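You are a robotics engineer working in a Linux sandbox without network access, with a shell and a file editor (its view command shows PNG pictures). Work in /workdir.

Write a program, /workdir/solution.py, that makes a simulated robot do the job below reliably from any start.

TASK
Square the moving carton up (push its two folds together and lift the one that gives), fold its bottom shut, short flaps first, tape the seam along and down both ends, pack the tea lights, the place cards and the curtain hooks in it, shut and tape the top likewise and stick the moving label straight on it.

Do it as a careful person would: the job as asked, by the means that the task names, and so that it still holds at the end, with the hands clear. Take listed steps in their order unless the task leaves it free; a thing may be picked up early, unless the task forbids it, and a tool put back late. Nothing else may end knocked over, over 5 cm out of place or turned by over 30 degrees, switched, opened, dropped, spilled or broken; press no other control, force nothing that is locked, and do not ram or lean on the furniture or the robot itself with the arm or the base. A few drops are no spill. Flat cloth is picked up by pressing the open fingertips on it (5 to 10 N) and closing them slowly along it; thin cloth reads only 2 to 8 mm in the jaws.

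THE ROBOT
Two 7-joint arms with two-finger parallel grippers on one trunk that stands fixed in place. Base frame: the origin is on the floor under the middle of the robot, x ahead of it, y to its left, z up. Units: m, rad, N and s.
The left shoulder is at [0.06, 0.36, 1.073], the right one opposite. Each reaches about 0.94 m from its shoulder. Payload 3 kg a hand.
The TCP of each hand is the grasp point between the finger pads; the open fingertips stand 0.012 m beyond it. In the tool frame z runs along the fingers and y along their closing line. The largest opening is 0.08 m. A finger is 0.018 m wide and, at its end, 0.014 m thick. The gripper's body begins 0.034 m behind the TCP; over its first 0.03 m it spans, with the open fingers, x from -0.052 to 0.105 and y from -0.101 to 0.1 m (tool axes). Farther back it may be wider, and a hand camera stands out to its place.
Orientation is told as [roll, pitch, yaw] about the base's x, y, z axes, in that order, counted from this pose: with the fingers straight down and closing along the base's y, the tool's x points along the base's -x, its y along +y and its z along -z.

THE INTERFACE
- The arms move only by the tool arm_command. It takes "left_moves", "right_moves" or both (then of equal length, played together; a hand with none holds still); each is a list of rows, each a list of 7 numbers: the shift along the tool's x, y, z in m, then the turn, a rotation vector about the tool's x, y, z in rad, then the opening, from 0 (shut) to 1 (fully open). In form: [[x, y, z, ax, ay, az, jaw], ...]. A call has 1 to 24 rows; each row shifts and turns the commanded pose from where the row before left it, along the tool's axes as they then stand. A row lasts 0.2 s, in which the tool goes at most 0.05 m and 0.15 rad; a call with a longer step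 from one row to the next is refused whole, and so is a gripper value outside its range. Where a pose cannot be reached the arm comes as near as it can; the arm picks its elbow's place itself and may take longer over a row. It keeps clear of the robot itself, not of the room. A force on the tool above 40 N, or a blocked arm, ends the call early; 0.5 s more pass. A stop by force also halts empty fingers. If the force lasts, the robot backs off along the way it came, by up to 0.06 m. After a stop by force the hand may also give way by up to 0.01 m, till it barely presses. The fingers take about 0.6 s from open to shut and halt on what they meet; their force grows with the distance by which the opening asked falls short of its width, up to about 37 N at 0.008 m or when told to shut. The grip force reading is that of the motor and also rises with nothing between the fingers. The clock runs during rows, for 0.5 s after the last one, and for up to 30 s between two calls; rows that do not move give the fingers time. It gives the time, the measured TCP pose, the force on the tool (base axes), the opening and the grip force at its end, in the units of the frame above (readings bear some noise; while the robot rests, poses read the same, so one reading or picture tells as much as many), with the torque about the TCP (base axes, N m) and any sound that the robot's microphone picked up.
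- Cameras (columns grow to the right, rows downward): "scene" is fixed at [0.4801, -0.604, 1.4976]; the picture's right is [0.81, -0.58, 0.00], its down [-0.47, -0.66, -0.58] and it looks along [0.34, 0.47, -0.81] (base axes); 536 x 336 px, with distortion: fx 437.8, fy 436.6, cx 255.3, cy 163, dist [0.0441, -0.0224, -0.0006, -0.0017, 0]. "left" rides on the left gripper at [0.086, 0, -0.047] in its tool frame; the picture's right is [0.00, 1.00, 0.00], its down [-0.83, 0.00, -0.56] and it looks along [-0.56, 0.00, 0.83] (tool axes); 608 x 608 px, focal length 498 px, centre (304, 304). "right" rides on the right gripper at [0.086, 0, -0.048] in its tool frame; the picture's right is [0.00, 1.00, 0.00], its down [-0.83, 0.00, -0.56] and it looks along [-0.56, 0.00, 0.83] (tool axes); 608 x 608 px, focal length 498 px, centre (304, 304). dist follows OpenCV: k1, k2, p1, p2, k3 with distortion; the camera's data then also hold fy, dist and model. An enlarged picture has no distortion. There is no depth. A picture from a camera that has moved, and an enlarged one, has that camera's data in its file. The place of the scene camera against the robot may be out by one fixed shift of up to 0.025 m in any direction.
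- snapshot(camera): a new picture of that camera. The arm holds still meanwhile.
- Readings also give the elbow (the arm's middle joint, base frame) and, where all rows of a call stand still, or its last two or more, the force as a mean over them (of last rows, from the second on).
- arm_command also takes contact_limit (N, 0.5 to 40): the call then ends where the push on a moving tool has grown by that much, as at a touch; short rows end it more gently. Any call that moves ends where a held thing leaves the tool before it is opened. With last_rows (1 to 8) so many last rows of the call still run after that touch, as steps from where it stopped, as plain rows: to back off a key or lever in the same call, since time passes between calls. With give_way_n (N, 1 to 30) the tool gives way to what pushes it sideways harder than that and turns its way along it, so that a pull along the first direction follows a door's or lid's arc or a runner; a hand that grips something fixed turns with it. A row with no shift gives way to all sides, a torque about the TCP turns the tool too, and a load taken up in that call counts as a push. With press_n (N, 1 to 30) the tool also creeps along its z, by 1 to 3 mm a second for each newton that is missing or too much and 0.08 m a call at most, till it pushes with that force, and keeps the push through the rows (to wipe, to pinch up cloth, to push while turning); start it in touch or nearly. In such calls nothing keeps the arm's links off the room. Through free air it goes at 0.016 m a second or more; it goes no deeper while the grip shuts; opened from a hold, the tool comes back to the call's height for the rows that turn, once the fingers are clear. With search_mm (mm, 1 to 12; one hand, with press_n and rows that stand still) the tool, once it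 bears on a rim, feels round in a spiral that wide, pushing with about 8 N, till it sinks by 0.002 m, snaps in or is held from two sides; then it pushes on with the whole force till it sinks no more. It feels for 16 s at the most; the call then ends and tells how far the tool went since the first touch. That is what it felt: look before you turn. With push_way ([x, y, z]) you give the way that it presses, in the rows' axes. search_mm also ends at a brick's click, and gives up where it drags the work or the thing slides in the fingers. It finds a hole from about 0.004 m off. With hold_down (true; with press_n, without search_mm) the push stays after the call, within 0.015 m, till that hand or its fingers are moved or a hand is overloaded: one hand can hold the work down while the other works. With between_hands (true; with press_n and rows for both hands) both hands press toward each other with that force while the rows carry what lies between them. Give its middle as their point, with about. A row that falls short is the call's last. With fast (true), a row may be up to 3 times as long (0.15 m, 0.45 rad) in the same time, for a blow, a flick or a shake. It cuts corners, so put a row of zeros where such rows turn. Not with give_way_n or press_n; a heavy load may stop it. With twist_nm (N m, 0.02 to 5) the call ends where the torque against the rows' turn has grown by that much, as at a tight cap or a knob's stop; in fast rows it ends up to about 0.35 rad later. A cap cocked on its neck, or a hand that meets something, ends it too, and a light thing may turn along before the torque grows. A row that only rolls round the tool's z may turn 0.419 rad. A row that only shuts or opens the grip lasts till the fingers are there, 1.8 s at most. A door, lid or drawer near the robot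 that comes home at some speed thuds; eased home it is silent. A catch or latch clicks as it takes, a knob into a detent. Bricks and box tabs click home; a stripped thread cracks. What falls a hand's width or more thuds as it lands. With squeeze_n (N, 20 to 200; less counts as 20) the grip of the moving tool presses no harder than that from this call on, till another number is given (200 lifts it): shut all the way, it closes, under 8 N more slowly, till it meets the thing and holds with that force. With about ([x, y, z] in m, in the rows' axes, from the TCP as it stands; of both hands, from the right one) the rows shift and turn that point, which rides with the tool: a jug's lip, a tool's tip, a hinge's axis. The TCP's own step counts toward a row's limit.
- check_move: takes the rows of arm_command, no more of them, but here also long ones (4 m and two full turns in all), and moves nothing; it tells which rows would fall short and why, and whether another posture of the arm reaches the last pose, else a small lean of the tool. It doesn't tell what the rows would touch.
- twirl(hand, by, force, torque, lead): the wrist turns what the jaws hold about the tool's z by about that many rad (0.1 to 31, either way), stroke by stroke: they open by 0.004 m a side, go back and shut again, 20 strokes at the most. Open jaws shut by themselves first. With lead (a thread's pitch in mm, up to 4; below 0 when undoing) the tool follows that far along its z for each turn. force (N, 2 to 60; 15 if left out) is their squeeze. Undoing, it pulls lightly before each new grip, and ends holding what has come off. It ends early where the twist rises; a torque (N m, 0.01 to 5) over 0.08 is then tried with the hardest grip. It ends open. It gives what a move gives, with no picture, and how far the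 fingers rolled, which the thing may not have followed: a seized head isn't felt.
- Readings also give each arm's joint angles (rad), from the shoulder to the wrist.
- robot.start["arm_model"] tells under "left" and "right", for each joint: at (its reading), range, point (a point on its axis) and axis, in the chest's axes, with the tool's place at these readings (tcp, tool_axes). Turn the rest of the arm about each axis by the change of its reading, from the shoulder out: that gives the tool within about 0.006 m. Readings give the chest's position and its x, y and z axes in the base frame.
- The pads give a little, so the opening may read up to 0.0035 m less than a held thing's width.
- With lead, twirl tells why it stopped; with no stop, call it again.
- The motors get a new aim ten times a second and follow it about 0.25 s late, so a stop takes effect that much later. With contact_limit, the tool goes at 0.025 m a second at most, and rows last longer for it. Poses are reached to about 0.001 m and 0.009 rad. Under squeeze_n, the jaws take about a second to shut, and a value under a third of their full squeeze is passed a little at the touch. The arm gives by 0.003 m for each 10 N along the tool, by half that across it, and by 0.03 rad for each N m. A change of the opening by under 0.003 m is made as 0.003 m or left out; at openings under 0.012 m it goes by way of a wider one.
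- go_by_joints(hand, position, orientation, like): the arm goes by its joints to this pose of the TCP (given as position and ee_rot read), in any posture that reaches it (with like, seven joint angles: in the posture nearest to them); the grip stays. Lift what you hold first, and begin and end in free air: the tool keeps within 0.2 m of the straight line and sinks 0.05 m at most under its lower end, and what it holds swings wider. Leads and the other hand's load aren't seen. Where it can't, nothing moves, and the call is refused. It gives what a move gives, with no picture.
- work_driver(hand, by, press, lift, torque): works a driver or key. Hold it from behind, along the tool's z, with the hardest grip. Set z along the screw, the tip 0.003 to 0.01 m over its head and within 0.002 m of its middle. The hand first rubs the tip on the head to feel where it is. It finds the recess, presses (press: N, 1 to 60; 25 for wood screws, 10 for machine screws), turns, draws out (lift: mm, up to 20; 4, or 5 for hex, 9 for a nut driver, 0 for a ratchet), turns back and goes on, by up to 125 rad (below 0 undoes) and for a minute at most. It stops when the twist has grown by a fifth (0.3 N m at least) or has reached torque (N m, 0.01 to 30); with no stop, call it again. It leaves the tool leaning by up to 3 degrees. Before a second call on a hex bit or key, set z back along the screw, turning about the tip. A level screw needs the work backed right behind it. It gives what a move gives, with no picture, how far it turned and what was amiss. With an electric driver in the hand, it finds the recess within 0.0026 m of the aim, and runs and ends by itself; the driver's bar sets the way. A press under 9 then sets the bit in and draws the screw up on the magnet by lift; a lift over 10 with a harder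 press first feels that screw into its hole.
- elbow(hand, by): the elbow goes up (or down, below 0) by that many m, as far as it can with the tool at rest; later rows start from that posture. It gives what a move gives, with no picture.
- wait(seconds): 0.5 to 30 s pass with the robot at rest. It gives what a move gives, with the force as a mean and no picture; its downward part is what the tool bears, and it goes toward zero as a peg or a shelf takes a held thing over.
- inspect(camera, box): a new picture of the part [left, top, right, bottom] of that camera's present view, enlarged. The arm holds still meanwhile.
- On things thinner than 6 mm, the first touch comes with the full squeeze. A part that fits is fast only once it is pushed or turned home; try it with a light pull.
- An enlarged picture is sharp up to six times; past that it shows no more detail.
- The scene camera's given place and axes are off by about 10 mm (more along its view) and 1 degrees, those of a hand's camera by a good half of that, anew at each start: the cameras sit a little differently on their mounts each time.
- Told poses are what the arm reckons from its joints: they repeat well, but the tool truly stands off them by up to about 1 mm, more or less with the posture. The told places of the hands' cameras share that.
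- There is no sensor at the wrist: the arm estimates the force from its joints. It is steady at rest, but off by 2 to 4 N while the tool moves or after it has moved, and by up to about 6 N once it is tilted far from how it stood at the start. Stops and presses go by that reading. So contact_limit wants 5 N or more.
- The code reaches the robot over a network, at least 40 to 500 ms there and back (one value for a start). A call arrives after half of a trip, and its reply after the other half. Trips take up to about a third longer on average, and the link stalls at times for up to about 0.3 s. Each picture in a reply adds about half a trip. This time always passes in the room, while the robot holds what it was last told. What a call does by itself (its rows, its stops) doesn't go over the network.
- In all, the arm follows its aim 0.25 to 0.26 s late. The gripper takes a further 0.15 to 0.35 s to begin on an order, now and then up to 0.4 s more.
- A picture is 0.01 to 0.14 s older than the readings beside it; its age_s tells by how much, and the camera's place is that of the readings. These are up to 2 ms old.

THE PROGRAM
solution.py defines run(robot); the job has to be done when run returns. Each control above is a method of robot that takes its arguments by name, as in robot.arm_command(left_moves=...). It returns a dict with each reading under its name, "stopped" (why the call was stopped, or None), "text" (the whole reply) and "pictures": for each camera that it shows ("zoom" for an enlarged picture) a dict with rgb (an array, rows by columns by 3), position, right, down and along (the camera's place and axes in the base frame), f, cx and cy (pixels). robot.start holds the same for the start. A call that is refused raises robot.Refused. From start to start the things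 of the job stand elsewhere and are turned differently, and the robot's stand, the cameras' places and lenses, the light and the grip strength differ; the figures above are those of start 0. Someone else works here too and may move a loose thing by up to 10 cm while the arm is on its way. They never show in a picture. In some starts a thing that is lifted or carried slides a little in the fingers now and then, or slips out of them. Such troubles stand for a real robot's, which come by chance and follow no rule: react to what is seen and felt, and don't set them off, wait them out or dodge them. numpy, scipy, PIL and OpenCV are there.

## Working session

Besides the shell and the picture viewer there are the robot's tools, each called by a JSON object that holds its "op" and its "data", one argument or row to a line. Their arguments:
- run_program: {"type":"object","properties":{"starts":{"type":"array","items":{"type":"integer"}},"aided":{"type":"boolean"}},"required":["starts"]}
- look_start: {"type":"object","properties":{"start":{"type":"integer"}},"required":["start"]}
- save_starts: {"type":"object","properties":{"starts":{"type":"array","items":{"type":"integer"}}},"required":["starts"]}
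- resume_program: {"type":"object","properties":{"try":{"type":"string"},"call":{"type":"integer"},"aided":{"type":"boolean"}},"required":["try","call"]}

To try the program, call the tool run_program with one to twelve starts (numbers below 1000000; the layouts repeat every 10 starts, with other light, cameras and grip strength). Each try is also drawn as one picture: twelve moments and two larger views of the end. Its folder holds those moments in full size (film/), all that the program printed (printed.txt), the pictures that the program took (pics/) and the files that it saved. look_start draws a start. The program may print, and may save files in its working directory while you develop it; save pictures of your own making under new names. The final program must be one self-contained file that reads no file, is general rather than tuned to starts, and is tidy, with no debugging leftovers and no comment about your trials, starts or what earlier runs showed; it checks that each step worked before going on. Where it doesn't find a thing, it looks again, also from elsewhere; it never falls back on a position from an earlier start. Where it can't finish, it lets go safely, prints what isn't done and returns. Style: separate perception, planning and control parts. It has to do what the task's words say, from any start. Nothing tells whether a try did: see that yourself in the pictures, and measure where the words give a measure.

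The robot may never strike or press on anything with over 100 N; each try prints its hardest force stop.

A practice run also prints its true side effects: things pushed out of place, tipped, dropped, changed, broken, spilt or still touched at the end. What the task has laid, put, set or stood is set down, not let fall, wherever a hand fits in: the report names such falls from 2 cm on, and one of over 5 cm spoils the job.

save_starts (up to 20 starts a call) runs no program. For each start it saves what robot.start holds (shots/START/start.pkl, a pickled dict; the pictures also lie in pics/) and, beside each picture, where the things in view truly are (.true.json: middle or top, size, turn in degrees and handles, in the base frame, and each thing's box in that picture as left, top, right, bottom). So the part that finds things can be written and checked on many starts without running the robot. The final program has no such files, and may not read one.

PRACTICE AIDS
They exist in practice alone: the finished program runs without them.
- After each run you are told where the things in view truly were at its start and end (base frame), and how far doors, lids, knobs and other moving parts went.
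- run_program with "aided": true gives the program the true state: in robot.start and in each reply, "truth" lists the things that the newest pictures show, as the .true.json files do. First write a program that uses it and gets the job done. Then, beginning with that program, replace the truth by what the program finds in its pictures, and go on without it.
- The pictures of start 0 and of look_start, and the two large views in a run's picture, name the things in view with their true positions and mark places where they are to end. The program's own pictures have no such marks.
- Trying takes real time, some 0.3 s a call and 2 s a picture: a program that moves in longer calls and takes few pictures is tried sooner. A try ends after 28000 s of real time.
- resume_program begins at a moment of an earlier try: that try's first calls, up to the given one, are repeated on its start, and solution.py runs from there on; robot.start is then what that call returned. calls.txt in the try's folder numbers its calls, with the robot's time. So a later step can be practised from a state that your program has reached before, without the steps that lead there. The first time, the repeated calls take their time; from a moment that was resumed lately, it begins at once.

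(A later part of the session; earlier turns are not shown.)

View /workdir/v/a.png

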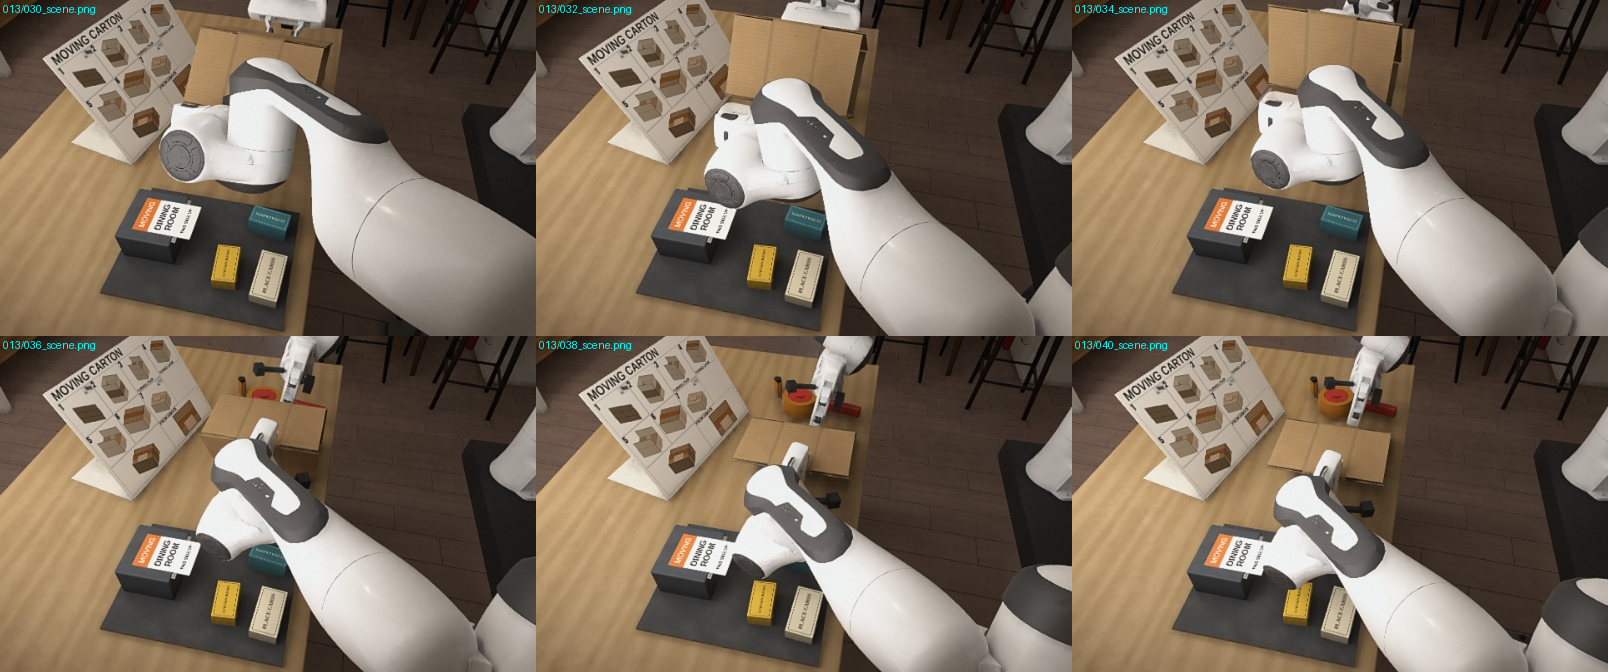

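```bash
cd /workdir; ls; ls runs dev; cat dev/lib1.py; cat dev/e1.py
```

```text
dev
pics
runs
shots
solution.py
start0
v
dev:
base0.py
e1.py
kin.py
lib1.py
mont.py
t1.py
util.py

runs:
002_start9
003_start0
004_start0
005_start10
006_start10
007_start10
008_start10
009_start10
010_start10
011_start10
012_start10
013_start10
import numpy as np, cv2, pickle, math
from scipy.spatial.transform import Rotation as Rot
R0 = np.diag([-1.0, 1.0, -1.0])
D=np.pi/180
def rpy(r, p, y):
    return Rot.from_euler('xyz', [r, p, y]).as_matrix() @ R0
def to_rpy(R):
    return Rot.from_matrix(R @ R0).as_euler('xyz')
def rot(axis, a):
    return Rot.from_rotvec(np.array(axis,float)*a).as_matrix()
X,Y,Z=np.eye(3)
def V(*a): return np.array(a,float)
def tool(z,y=None,x=None):
    z=np.array(z,float); z/=np.linalg.norm(z)
    if y is not None:
        y=np.array(y,float); y=y-z*(y@z); y/=np.linalg.norm(y); x=np.cross(y,z)
    else:
        x=np.array(x,float); x=x-z*(x@z); x/=np.linalg.norm(x); y=np.cross(z,x)
    return np.array([x,y,z]).T
class Arms:
    def __init__(s, robot):
        s.r = robot; s.last = robot.start; s.jaw = {h: (min(1,robot.start[h+'_finger_gap']/0.08) if robot.start[h+'_grasp_force']<8 else 0) for h in ('left','right')}
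        s.truth={}; s.note(robot.start); s.cmd={h:s.pose(h) for h in ('left','right')}
    def note(s,r):
        for t in r.get('truth') or []: s.truth[t['name'].replace('moving carton ','')]=t
    def pose(s, h):
        return np.array(s.last[h+'_position']), rpy(*s.last[h+'_ee_rot'])
    def move(s, v=0.045, w=0.14, hold=0, quiet=False, keep=False, left=None, right=None, **kw):
        paths={h:p for h,p in (('left',left),('right',right)) if p is not None}
        paths={h:([p] if isinstance(p,tuple) else p) for h,p in paths.items()}
        cur={h:(s.cmd[h] if keep else s.pose(h)) for h in paths}; rows={h:[] for h in paths}
        for k in range(max(len(p) for p in paths.values())):
            tg={}; n=1
            for h,path in paths.items():
                wp=path[min(k,len(path)-1)]
                p=np.array(wp[0],float) if wp[0] is not None else cur[h][0]; R=wp[1] if wp[1] is not None else cur[h][1]
                if len(wp)>2: s.jaw[h]=wp[2]
                rv=Rot.from_matrix(cur[h][1].T@R).as_rotvec()
                tg[h]=(p,R,rv); n=max(n,int(np.ceil(max(np.linalg.norm(p-cur[h][0])/v,np.linalg.norm(rv)/w))))
            for h,(p,R,rv) in tg.items():
                Rc=cur[h][1]
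                for i in range(n):
                    rows[h].append([float(x) for x in [*(Rc.T@(p-cur[h][0])/n),*(rv/n),s.jaw[h]]])
                    Rc=Rc@Rot.from_rotvec(rv/n).as_matrix()
                cur[h]=(p,R)
        for h in rows: rows[h]+=[[0,0,0,0,0,0,float(s.jaw[h])]]*hold
        N=len(next(iter(rows.values())))
        for i in range(0,N,24):
            s.last=s.r.arm_command(**{h+'_moves':rows[h][i:i+24] for h in rows},**kw)
            if s.last['stopped']: break
        for h in rows: s.cmd[h]=s.pose(h) if s.last['stopped'] else cur[h]
        extra=[l for l in s.last['text'].split('\n') if not l.startswith(('left','right','chest','time'))]
        if extra: print('   NOTE',[e[:110] for e in extra])
        if not quiet:
            for h in rows:
                p,R=s.pose(h)
                print('%.1f'%s.last['time'],h[0],np.round(p,3),'err',np.round((p-cur[h][0])*1000,1),'%.1fdeg'%(Rot.from_matrix(R.T@cur[h][1]).magnitude()/D),'F',s.last[h+'_force'],'T',s.last[h+'_torque'],'gap',s.last[h+'_finger_gap'])
        return s.last
    def snap(s,*cams):
        for c in cams or ('scene',):
            r=s.r.snapshot(camera=c); s.note(r)
        seen={t['name'].replace('moving carton ',''):t for t in r.get('truth') or []}
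        print('   SEE',{''.join(w[0] for w in k.split()):t['now'] for k,t in seen.items() if 'now' in t},[(k,t['centre'],t['yaw'],t['tilt']) for k,t in seen.items() if k in('moving carton','red tape gun')])
        return r
CAMR=np.array([[0,1,0],[-0.8265,0,-0.563],[-0.563,0,0.8265]]).T
def lookat(cam, tgt, up=(0,0,1)):
    cam=np.array(cam,float); d=np.array(tgt)-cam; d/=np.linalg.norm(d); up=np.array(up,float)
    dn=up-d*(up@d); dn/=np.linalg.norm(dn); rt=np.cross(dn,d)
    U,_,W=np.linalg.svd(np.array([rt,dn,d]).T@CAMR.T); R=U@W
    return cam-R@np.array([0.086,0,-0.047]), R
def diag(th): return np.hypot(0.22+0.16*np.cos(th*D),0.16*np.sin(th*D))
def run(robot):
    A=Arms(robot); Q=rot(Z,-4*D)
    pr,Rr=A.pose('right'); pl,Rl=A.pose('left')
    a=pl+Rl@V(-0.009,0,0.012); c=pr+Rr@V(0.009,0,0.012)
    print('diag',np.linalg.norm(a-c),diag(34.6))
    m=(a+c)/2
    def hands(m,L,el,ll,lr,roll=0,yaw=0):
        T=Q@rot(Z,yaw*D)@rot(Y,roll*D)
        u=T@V(0,-np.cos(el*D),np.sin(el*D))
        RL=T@rot(X,-ll*D)@tool(-Z,x=Y); RR=T@rot(X,lr*D)@tool(-Z,x=Y)
        return (m-u*L/2-RL@V(-0.009,0,0.012),RL),(m+u*L/2-RR@V(0.009,0,0.012),RR)
    def go(*specs,**kw):
        H=[hands(*s) for s in specs]
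        A.move(left=[h[0] for h in H],right=[h[1] for h in H],keep=True,**kw)
    off=-0.006
    go((m,diag(38)+off,15,9,12),(m+Z*0.03,diag(42)+off,14,9,20),(m+Z*0.1,diag(46)+off,10,20,30),(m+Z*0.15,diag(52)+off,5,40,45),(m+Z*0.17,diag(60)+off,0,60,60),v=0.015,w=0.08)
    A.snap('scene')
    m=m+Z*0.17
    for th in (90,120):
        go((m,diag(th)+off,0,75,75),v=0.005,hold=3); A.snap('scene')
    go((m,diag(120)+off,0,85,85,45),(m+V(-0.04,0,-0.03),diag(120)+off,0,85,85,90),v=0.02,w=0.1); A.snap('scene')
    m=V(m[0]-0.04,m[1],0.872)
    go((m,diag(120)+off,0,85,85,90),v=0.01); A.snap('scene')
    for th in (100,80,60,40):
        go((m,diag(th)+off,0,85,85,90),v=0.005,hold=3); A.snap('scene')
```

```bash
cd /workdir; cat dev/kin.py; cat dev/util.py; cat dev/t1.py; cat shots/0/pics/*scene*.true.json | head -150
```

```text
def skew(a): return np.array([[0,-a[2],a[1]],[a[2],0,-a[0]],[-a[1],a[0],0]])
class Kin:
    def __init__(s, m, chest):
        s.at=np.array(m['at']); s.lo,s.hi=np.array(m['range']).T
        s.pt=np.array(m['point'])+chest; s.ax=np.array(m['axis']); s.ax/=np.linalg.norm(s.ax,axis=1)[:,None]
        s.tcp=np.array(m['tcp'])+chest; s.R=np.array(m['tool_axes']).T
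        s.K=[skew(a) for a in s.ax]; s.K2=[k@k for k in s.K]
    def fk(s,q):
        R=np.eye(3); t=np.zeros(3); pts=np.empty((7,3)); axs=np.empty((7,3))
        for i,d in enumerate(q-s.at):
            pts[i]=R@s.pt[i]+t; axs[i]=R@s.ax[i]
            R=R@(np.eye(3)+math.sin(d)*s.K[i]+(1-math.cos(d))*s.K2[i]); t=pts[i]-R@s.pt[i]
        return R@s.tcp+t,R@s.R,pts,axs
    def ik(s,p,R,q,it=40,margin=0.05):
        q=np.array(q,float)
        for _ in range(it):
            pc,Rc,pts,axs=s.fk(q)
            e=np.r_[p-pc,0.3*cv2.Rodrigues(R@Rc.T)[0].ravel()]
            err=np.linalg.norm(e)
            if err<3e-4: break
            J=np.vstack([np.cross(axs,pc-pts).T,0.3*axs.T])
            for _ in range(2):
                dq=J.T@np.linalg.solve(J@J.T+(2e-4+0.02*err**2*10)*np.eye(6),e)
                st=((q<=s.lo+margin+1e-9)&(dq<0))|((q>=s.hi-margin-1e-9)&(dq>0))
                if not st.any(): break
                J[:,st]=0
            q=np.clip(q+dq*min(1,0.5/np.abs(dq).max()),s.lo+margin,s.hi-margin)
        return q,err
    def all(s,p,R,n=30,seed=0):
        rng=np.random.default_rng(seed); out=[]
        for k in range(n):
            q,e=s.ik(p,R,s.at+rng.normal(size=7)*np.array([.5,.4,.7,.5,1.5,.8,1.5]))
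            if e<1e-3: out.append(q)
        return out
import numpy as np, cv2, json, pickle, glob
from PIL import Image
def loadpic(path):
    d=json.load(open(path[:-4]+'.json')); d={k:(np.array(v) if isinstance(v,list) else v) for k,v in d.items()}
    d['rgb']=np.array(Image.open(path).convert('RGB')); return d
def proj(p,X):
    X=np.atleast_2d(X)-p['position']; z=X@p['along']; x=X@p['right']/z; y=X@p['down']/z
    if 'dist' in p:
        k1,k2,p1,p2,k3=p['dist']; r2=x*x+y*y; f=1+k1*r2+k2*r2**2+k3*r2**3
        x,y=x*f+2*p1*x*y+p2*(r2+2*x*x), y*f+p1*(r2+2*y*y)+2*p2*x*y
    return np.c_[p['cx']+p['f']*x,p['cy']+p.get('fy',p['f'])*y]
def ortho(p,x0,x1,y0,y1,z,res=0.001):
    xs=np.arange(x1,x0,-res); ys=np.arange(y1,y0,-res)
    X,Y=np.meshgrid(xs,ys,indexing='ij')
    uv=proj(p,np.c_[X.ravel(),Y.ravel(),np.full(X.size,z)]).astype(np.float32)-0.5
    return cv2.remap(p['rgb'],uv[:,0].reshape(X.shape),uv[:,1].reshape(X.shape),cv2.INTER_CUBIC)
def grid(im,x1,y1,res,step):
    im=im.copy()
    x=np.floor(x1/step)*step
    while (x1-x)/res<im.shape[0]:
        r=int(round((x1-x)/res)); im[r]=im[r]*0.6+np.array([0,100,100]); cv2.putText(im,'%.2f'%x,(0,r),0,0.35,(0,255,255),1); x-=step
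    y=np.floor(y1/step)*step
    while (y1-y)/res<im.shape[1]:
        c=int(round((y1-y)/res)); im[:,c]=im[:,c]*0.6+np.array([0,100,100]); cv2.putText(im,'%.2f'%y,(c,10),0,0.35,(0,255,255),1); y-=step
    return im
exec(open('dev/lib1.py').read()); exec(open('dev/kin.py').read())
np.set_printoptions(precision=2,suppress=True,linewidth=160)
s=pickle.load(open('shots/0/start.pkl','rb')); K={h:Kin(s['arm_model'][h],V(0,0,1.073)) for h in('left','right')}
print(K['right'].fk(np.array([-0.159, 0.819, 0.08, 1.723, -0.105, 0.602, -1.518]))[0])
def show(h,p,R,name):
    S=K[h].all(V(*p),R); print(name,len(S))
    S.sort(key=lambda q:-K[h].fk(q)[2][3][2])
    for q in S[:2]+S[-1:]: print('    ',q,'elbow',K[h].fk(q)[2][3])
show('right',(0.53,-0.22,0.86),tool(X,x=Y),'level +x')
show('right',(0.6,-0.3,0.79),tool(X,x=-Y),'level +x')
show('right',(0.85,-0.2,1.0),tool(Y,x=Z),'gun far')
show('right',(0.85,-0.2,1.0),tool(Y,x=-Z),'gun far, cam down')
show('right',(0.45,-0.2,0.9),tool(Y,x=-X),'gun near')
show('left',(0.66,-0.1,0.9),tool(-Y,x=Z),'left level')
show('left',(0.6,-0.2,0.75),tool(V(1,0,-0.5),x=Z),'left +x')
{"time_s": 0.0, "things": [{"name": "moving carton", "centre": [0.738, -0.127, 0.742], "size": [0.22, 0.101, 0.004], "yaw": -94.0, "tilt": 0, "foot_top_z": [0.74, 0.743]}, {"name": "tea lights", "centre": [0.657, 0.07, 0.77], "size": [0.082, 0.042, 0.042], "yaw": -7.0, "tilt": 0, "foot_top_z": [0.749, 0.791], "box": [122, 87, 168, 125]}, {"name": "moving carton inside", "top": [0.693, -0.124, 0.823], "size": [0.208, 0.148], "yaw": -94.0}, {"name": "place cards", "centre": [0.636, 0.19, 0.764], "size": [0.095, 0.052, 0.03], "yaw": -93.0, "tilt": 0, "foot_top_z": [0.749, 0.779], "box": [92, 58, 133, 101]}, {"name": "curtain hooks", "centre": [0.721, 0.186, 0.766], "size": [0.075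, 0.045, 0.034], "yaw": -84.0, "tilt": 0, "foot_top_z": [0.749, 0.783], "box": [128, 47, 165, 83]}, {"name": "moving label", "centre": [0.851, 0.138, 0.824], "size": [0.076, 0.114, 0.0], "yaw": -89.0, "tilt": 0, "foot_top_z": [0.823, 0.825], "box": [173, 19, 233, 55]}, {"name": "moving carton back bottom flap", "centre": [0.637, -0.281, 0.751], "handles": [[0.602, -0.314, 0.751]], "moves": "turns", "axis": [-0.06, -1.0, 0.0], "pivot": [0.677, -0.283, 0.751], "now": 0.0, "shut_open": [90.0, 0.0], "box": [180, 182, 276, 295]}, {"name": "moving carton front bottom flap", "centre": [0.647, -0.121, 0.742], "handles": [[0.617, -0.084, 0.742]], "moves": "turns", "axis": [0.06, 1.0, 0.0], "pivot": [0.687, -0.124, 0.742], "now": 0.0, "shut_open": [90.0, 0.0], "box": [147, 146, 216, 225]}, {"name": "moving carton left bottom flap", "centre": [0.652, -0.091, 0.748], "handles": [[0.619, -0.115, 0.749]], "moves": "turns", "axis": [-0.06, -1.0, 0.03], "pivot": [0.693, -0.094, 0.748], "now": 0.0, "shut_open": [90.0, 0.0], "box": [148, 130, 217, 198]}, {"name": "moving carton right bottom flap", "centre": [0.639, -0.311, 0.745], "handles": [[0.608, -0.283, 0.744]], "moves": "turns", "axis": [0.06, 1.0, -0.03], "pivot": [0.679, -0.314, 0.745], "now": -0.0, "shut_open": [90.0, 0.0], "box": [238, 271, 276, 295]}, {"name": "moving carton back wall", "centre": [0.728, -0.286, 0.751], "moves": "turns", "axis": [-1.0, 0.06, 0.0], "pivot": [0.721, -0.396, 0.749], "now": 178.0, "shut_open": [90.0, 0.0], "box": [216, 160, 324, 273]}, {"name": "moving carton left wall", "centre": [0.74, -0.097, 0.748], "moves": "turns", "axis": [-1.0, 0.06, 0.0], "pivot": [0.735, -0.177, 0.749], "now": 2.0, "shut_open": [90.0, 0.0], "box": [182, 113, 258, 181]}, {"name": "moving carton right wall", "centre": [0.726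, -0.317, 0.745], "moves": "turns", "axis": [-1.0, 0.06, 0.0], "pivot": [0.731, -0.237, 0.743], "now": 2.0, "shut_open": [90.0, 0.0], "box": [280, 247, 322, 272]}, {"name": "black felt board", "centre": [0.771, 0.147, 0.744], "size": [0.26, 0.35, 0.009], "yaw": -89.0, "tilt": 0, "foot_top_z": [0.74, 0.749], "box": [90, 28, 266, 143]}, {"name": "label feeder", "centre": [0.877, 0.138, 0.786], "size": [0.12, 0.118, 0.075], "yaw": -89.0, "tilt": 0, "foot_top_z": [0.749, 0.824], "box": [180, 11, 248, 78]}, {"name": "moving carton back top flap", "centre": [0.819, -0.292, 0.751], "handles": [[0.851, -0.294, 0.751]], "moves": "turns", "axis": [0.06, 1.0, 0.0], "pivot": [0.778, -0.29, 0.751], "now": 0.0, "shut_open": [90.0, 0.0], "box": [260, 145, 357, 243]}]}
```

View /workdir/start0/pics/000_scene.png

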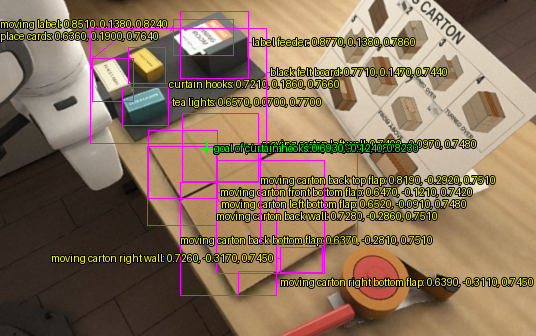

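```bash
cd /workdir; ls runs/013_start10 runs/013_start10/film runs/013_start10/pics; cat runs/013_start10/printed.txt; cat runs/013_start10/calls.txt | cut -c1-150; ls v; cat runs/010_start10/printed.txt
```

```text
runs/013_start10:
calls.txt
film
film.png
pics
printed.txt
solution.py

runs/013_start10/film:
00_30s.png
01_30s.png
02_34s.png
03_37s.png
04_40s.png
05_44s.png
06_47s.png
07_50s.png
08_52s.png
09_54s.png
10_56s.png
11_56s.png

runs/013_start10/pics:
028_scene.json
028_scene.png
030_scene.json
030_scene.png
032_scene.json
032_scene.png
034_scene.json
034_scene.png
036_scene.json
036_scene.png
038_scene.json
038_scene.png
040_scene.json
040_scene.png
042_scene.json
042_scene.png
044_scene.json
044_scene.png
046_scene.json
046_scene.png
diag 0.36328232210589567 0.36324757445139905
34.4 l [ 0.743 -0.032  0.958] err [-0.9 -2.1  0.9] 0.3deg F [0.5, 1.9, -0.2] T [0.07, 0.05, -0.3] gap 0.0482
34.4 r [ 0.719 -0.381  0.957] err [ 0.3  2.3 -0.2] 0.2deg F [2.5, -3.7, -1.9] T [0.43, -0.05, 0.51] gap 0.048
   SEE {'lw': 66.2, 'bw': 113.8, 'ltf': 0.0, 'lbf': 0.0, 'rbf': -0.0, 'ftf': 0.0, 'btf': 0.0, 'fbf': 0.0, 'bbf': 0.0} [('moving carton', [0.735, -0.143, 0.906], -94.0, 27), ('red tape gun', [0.749, -0.506, 0.769], -11.0, 0)]
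37.1 l [ 0.741 -0.062  0.955] err [-0.9 -1.3  1.1] 0.3deg F [2.6, 2.3, 0.3] T [0.09, 0.09, -0.44] gap 0.0482
37.1 r [ 0.722 -0.351  0.953] err [ 0.5  2.3 -0.8] 0.2deg F [1.8, -0.7, 0.4] T [0.05, -0.05, 0.36] gap 0.048
   SEE {'lw': 95.6, 'bw': 84.4, 'ltf': 0.0, 'rbf': -0.0, 'lbf': 0.0, 'ftf': 0.0, 'fbf': 0.0, 'btf': 0.0, 'bbf': 0.0} [('moving carton', [0.731, -0.161, 0.889], -94.0, 39), ('red tape gun', [0.749, -0.506, 0.769], -11.0, 0)]
40.0 l [ 0.738 -0.1    0.954] err [-0.8 -1.8  0.8] 0.3deg F [1.4, 3.0, 0.6] T [0.19, 0.21, -0.39] gap 0.0482
40.0 r [ 0.724 -0.314  0.953] err [ 0.   2.4 -1. ] 0.3deg F [1.8, -0.6, -1.0] T [0.22, -0.09, 0.43] gap 0.048
   SEE {'lw': 124.2, 'bw': 55.8, 'ltf': 0.0, 'lbf': 0.0, 'rbf': -0.0, 'btf': 0.0, 'ftf': 0.0, 'bbf': 0.0, 'fbf': 0.0} [('moving carton', [0.729, -0.184, 0.874], -94.0, 50), ('red tape gun', [0.749, -0.506, 0.769], -11.0, 0)]
44.1 l [ 0.695 -0.101  0.933] err [ 4.3 -2.3  4.1] 5.5deg F [2.0, 0.7, 2.4] T [0.37, 0.11, -0.47] gap 0.0482
44.1 r [ 0.686 -0.311  0.934] err [9.8 3.2 4.9] 10.3deg F [1.7, -0.3, -1.3] T [0.32, -0.26, 0.32] gap 0.048
   SEE {'lw': 60.6, 'bw': 119.4, 'lbf': 0.1, 'bbf': 0.0, 'fbf': 0.0, 'ltf': 0.1, 'btf': 0.0, 'ftf': 0.0, 'rbf': 0.6} [('moving carton', [0.722, -0.157, 0.838], -91.0, 61), ('red tape gun', [0.749, -0.506, 0.769], -11.0, 0)]
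47.3 l [ 0.702 -0.097  0.876] err [10.7  1.   3.9] 5.3deg F [3.0, 0.7, 0.6] T [0.28, 0.11, -0.51] gap 0.0413
47.3 r [ 0.697 -0.317  0.879] err [20.6 -2.8  7.1] 10.6deg F [2.2, -1.8, 3.5] T [-0.19, -0.16, 0.51] gap 0.048
   SEE {'lw': 41.2, 'bw': 138.8, 'lbf': 0.1, 'bbf': -0.8, 'fbf': 0.0, 'ltf': 0.1, 'btf': 0.0, 'ftf': -0.0} [('moving carton', [0.727, -0.153, 0.815], -90.0, 41), ('red tape gun', [0.749, -0.506, 0.769], -11.0, 0)]
49.8 l [ 0.703 -0.075  0.876] err [ 9.8 -2.6  4.2] 5.5deg F [1.3, -1.5, 1.9] T [0.24, -0.08, -0.36] gap 0.0478
49.8 r [ 0.694 -0.338  0.878] err [20.2  2.2  5.9] 10.3deg F [0.7, 1.2, 0.5] T [0.31, 0.03, 0.28] gap 0.048
   SEE {'bw': 137.3, 'lw': 42.7, 'bbf': -0.8, 'lbf': 0.1, 'fbf': 0.0, 'ltf': 0.1, 'btf': 0.0, 'ftf': -0.0} [('moving carton', [0.727, -0.146, 0.81], -90.0, 38), ('red tape gun', [0.749, -0.506, 0.769], -11.0, 0)]
52.1 l [ 0.704 -0.053  0.877] err [ 9.6 -2.8  4.6] 5.5deg F [2.4, -2.0, 1.7] T [0.32, 0.08, -0.49] gap 0.0478
52.1 r [ 0.693 -0.36   0.878] err [20.4  1.9  6. ] 10.3deg F [0.7, 1.2, -0.1] T [0.25, -0.26, 0.29] gap 0.048
   SEE {'lw': 42.7, 'bw': 137.3, 'bbf': -0.8, 'lbf': 0.1, 'fbf': 0.0, 'ltf': 0.1, 'btf': 0.0, 'ftf': -0.0} [('moving carton', [0.727, -0.14, 0.804], -90.0, 35), ('red tape gun', [0.749, -0.506, 0.769], -11.0, 0)]
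54.2 l [ 0.706 -0.034  0.876] err [10.1 -2.7  3.8] 5.5deg F [0.4, -1.7, 0.8] T [0.21, 0.15, -0.34] gap 0.0478
54.2 r [ 0.692 -0.379  0.878] err [20.2  1.8  6.1] 10.3deg F [2.6, 2.0, 0.3] T [0.26, -0.11, 0.49] gap 0.048
   SEE {'lw': 42.8, 'bw': 137.2, 'lbf': 0.1, 'bbf': -0.8, 'ltf': 0.1, 'fbf': 0.0, 'rbf': 1.1, 'btf': 0.0, 'ftf': -0.0} [('moving carton', [0.727, -0.136, 0.8], -90.0, 32), ('red tape gun', [0.749, -0.506, 0.769], -11.0, 0)]
56.2 l [ 0.706 -0.021  0.876] err [ 9.7 -2.4  4.5] 5.5deg F [1.7, -2.1, 0.0] T [0.25, 0.23, -0.54] gap 0.0478
56.2 r [ 0.69  -0.392  0.879] err [19.8  2.4  6.7] 10.5deg F [1.9, 3.8, 3.6] T [0.01, -0.2, 0.41] gap 0.048
   SEE {'lw': 42.8, 'lbf': 0.1, 'bw': 137.2, 'bbf': -0.8, 'ltf': 0.1, 'rbf': 1.1, 'fbf': 0.0, 'btf': 0.0, 'ftf': -0.0} [('moving carton', [0.727, -0.132, 0.793], -90.0, 28), ('red tape gun', [0.748, -0.511, 0.769], -9.0, 0)]
1 3.2 s arm_command
2 3.3 s snapshot
3 6.3 s arm_command
4 6.4 s snapshot
5 6.5 s inspect
6 9.6 s arm_command
7 9.6 s inspect
8 12.9 s arm_command
9 16.1 s arm_command
10 17.5 s arm_command
11 18.5 s arm_command
12 20.7 s arm_command
13 22.1 s arm_command
14 22.2 s snapshot
15 24.2 s arm_command
16 24.3 s snapshot
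17 27.0 s arm_command
18 27.0 s snapshot
19 29.5 s arm_command
20 29.6 s snapshot
21 29.7 s snapshot
22 34.4 s arm_command
23 34.5 s snapshot
24 37.1 s arm_command
25 37.2 s snapshot
26 40.0 s arm_command
27 40.1 s snapshot
28 44.1 s arm_command
29 44.2 s snapshot
30 47.3 s arm_command
31 47.4 s snapshot
32 49.8 s arm_command
33 49.9 s snapshot
34 52.1 s arm_command
35 52.2 s snapshot
36 54.2 s arm_command
37 54.3 s snapshot
38 56.2 s arm_command
39 56.2 s snapshot
a.png
b.png
c.png
scenes.png
3.2 l [0.6  0.15 1.  ] err [-0.2  0.5  0.2] 0.2deg F [-1.2, 2.7, 0.3] T [-0.29, -0.13, -0.03] gap 0.08
3.2 r [ 0.6   -0.162  1.105] err [0.1 0.7 0.5] 0.3deg F [0.9, 1.0, -0.3] T [0.13, -0.11, 0.32] gap 0.08
   SEE {'lbf': 0.0, 'fbf': 0.0, 'bbf': 0.0, 'lw': 2.0, 'bw': 178.0, 'ltf': 0.0, 'ftf': 0.0, 'btf': 0.0} [('moving carton', [0.738, -0.127, 0.742], -94.0, 0)]
6.3 l [0.6   0.15  1.001] err [-0.1  0.4  0.6] 0.2deg F [-2.3, 1.2, 0.1] T [-0.11, -0.28, -0.06] gap 0.08
   SEE {'lbf': 0.0, 'fbf': 0.0, 'bbf': 0.0, 'lw': 2.0, 'bw': 178.0, 'ltf': 0.0, 'ftf': 0.0, 'btf': 0.0} [('moving carton', [0.738, -0.127, 0.742], -94.0, 0)]
9.6 l [0.6  0.15 1.  ] err [-0.1  0.5  0.5] 0.5deg F [-0.4, 1.3, 0.1] T [-0.12, -0.12, 0.03] gap 0.0
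20.7 l [ 0.748 -0.008  0.755] err [ 5.9 14.6  1. ] 0.8deg F [-1.3, 27.4, 2.1] T [0.11, -0.49, -0.35] gap 0.0482
20.7 r [ 0.719 -0.407  0.76 ] err [ -0.8 -15.6   0.7] 1.3deg F [-0.7, -27.1, -0.4] T [-0.13, 0.2, 0.42] gap 0.048
22.1 r [ 0.719 -0.406  0.77 ] err [ -0.5 -15.1   1.5] 1.3deg F [-0.7, -26.9, 0.0] T [-0.07, 0.22, 0.38] gap 0.048
   SEE {'lw': 6.0, 'bw': 174.0, 'ltf': 0.0, 'lbf': 0.0, 'ftf': 0.0, 'btf': 0.0, 'bbf': 0.0, 'fbf': 0.0} [('moving carton', [0.739, -0.128, 0.742], -94.0, 0), ('red tape gun', [0.749, -0.506, 0.769], -11.0, 0)]
24.2 r [ 0.719 -0.404  0.792] err [ -0.2 -12.9   2.5] 1.1deg F [-1.9, -21.1, 1.4] T [-0.34, 0.06, 0.3] gap 0.048
   SEE {'lw': 13.7, 'bw': 166.3, 'ltf': 0.0, 'lbf': 0.0, 'ftf': 0.0, 'btf': 0.0, 'bbf': 0.0, 'fbf': 0.0} [('moving carton', [0.738, -0.129, 0.742], -94.0, 0), ('red tape gun', [0.749, -0.506, 0.769], -11.0, 0)]
27.0 r [ 0.719 -0.399  0.82 ] err [-0.4 -7.9  1.5] 0.8deg F [0.4, -14.3, 2.6] T [0.0, 0.25, 0.37] gap 0.048
   SEE {'lw': 24.8, 'bw': 155.2, 'ltf': 0.0, 'lbf': 0.0, 'btf': 0.0, 'ftf': 0.0, 'bbf': 0.0, 'fbf': 0.0} [('moving carton', [0.737, -0.134, 0.742], -94.0, 0), ('red tape gun', [0.749, -0.506, 0.769], -11.0, 0)]
29.5 r [ 0.719 -0.394  0.844] err [-0.1 -2.2  0.3] 0.5deg F [0.4, -2.8, -0.8] T [-0.08, -0.01, 0.07] gap 0.048
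   SEE {'lw': 34.6, 'ltf': 0.0, 'bw': 145.5, 'lbf': 0.0, 'btf': 0.0, 'ftf': 0.0, 'bbf': 0.0, 'fbf': 0.0} [('moving carton', [0.735, -0.141, 0.742], -94.0, 0), ('red tape gun', [0.749, -0.506, 0.769], -11.0, 0)]
   SEE {'lw': 34.6, 'ltf': 0.0, 'bw': 145.4, 'lbf': 0.0, 'btf': 0.0, 'ftf': 0.0, 'bbf': 0.0, 'fbf': 0.0} [('moving carton', [0.735, -0.141, 0.742], -94.0, 0), ('red tape gun', [0.749, -0.506, 0.769], -11.0, 0)]
```

```bash
cd /workdir; ls runs/003_start0/pics runs/004_start0/pics runs/002_start9/pics | grep png | tr '\n' ' '; cat dev/mont.py; cat runs/003_start0/solution.py | sed -n '/def run/,$p' | head -50
```

```text
000_left.png 000_right.png 000_scene.png 000_left.png 000_right.png 000_scene.png 002_right.png 003_zoom.png 004_zoom.png 006_right.png 009_right.png 011_right.png 014_right.png 016_left.png 019_left.png 000_left.png 000_right.png 000_scene.png 002_right.png 003_zoom.png 004_zoom.png 007_right.png 009_right.png 010_zoom.png 012_right.png 013_zoom.png 017_right.png 018_zoom.png 021_right.png 023_right.png 026_right.png 028_left.png 032_left.png 033_zoom.png import sys
from PIL import Image, ImageDraw
def mont(files, out, cols=None, size=None):
    ims=[Image.open(f).convert('RGB') for f in files]
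    if size: ims=[im.resize((size,int(size*im.height/im.width)),Image.LANCZOS) for im in ims]
    cols=cols or min(3,len(ims))
    w=max(i.width for i in ims); h=max(i.height for i in ims)
    W=Image.new('RGB',(w*cols,h*((len(ims)+cols-1)//cols)))
    for i,(im,f) in enumerate(zip(ims,files)):
        ImageDraw.Draw(im).text((3,3),f.split('/')[-1] if 'runs' not in f else f.split('/')[1][:3]+'/'+f.split('/')[-1],fill=(0,255,255))
        W.paste(im,((i%cols)*w,(i//cols)*h))
    W.save(out)
if __name__=='__main__':
    a=sys.argv[1:]
    mont(a[3:],a[0],int(a[1]),int(a[2]) or None)
def run(robot):
    A = Arms(robot)
    print(robot.start.get('truth'))
    A.go('right', [0.72, -0.25, 1.0], rpy(0, -0.7, 0))
    print(A.last['text'])
    r = robot.snapshot(camera='right'); print(r['text'])
    robot.inspect(camera='right', box=[0,100,304,404])
    robot.inspect(camera='right', box=[304,100,608,404])
    A.go('right', [0.74, -0.5, 1.0], rpy(0, 0.3, 0))
    r = robot.snapshot(camera='right'); print(r.get('truth'))
    A.go('right', [0.85, -0.5, 0.9], rpy(0, 0.4, 0))
    r = robot.snapshot(camera='right')
    A.go('right', [0.8, -0.55, 0.9], rpy(0, -0.2, 1.3))
    r = robot.snapshot(camera='right')
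    A.go('right', [0.8, -0.45, 0.9], rpy(0, -0.2, -1.3))
    r = robot.snapshot(camera='right')
    A.go('left', [0.82, 0.14, 0.9], rpy(0, 0, 0))
    r = robot.snapshot(camera='left')
    A.go('left', [0.82, 0.2, 0.88], rpy(0, -0.2, -1.3))
    r = robot.snapshot(camera='left')
```

```bash
cd /workdir; python3 dev/mont.py v/a.png 3 520 runs/003_start0/pics/{006,009,011,014}_right.png runs/004_start0/pics/{009_right,010_zoom}.png
```

```text
(no output)
```

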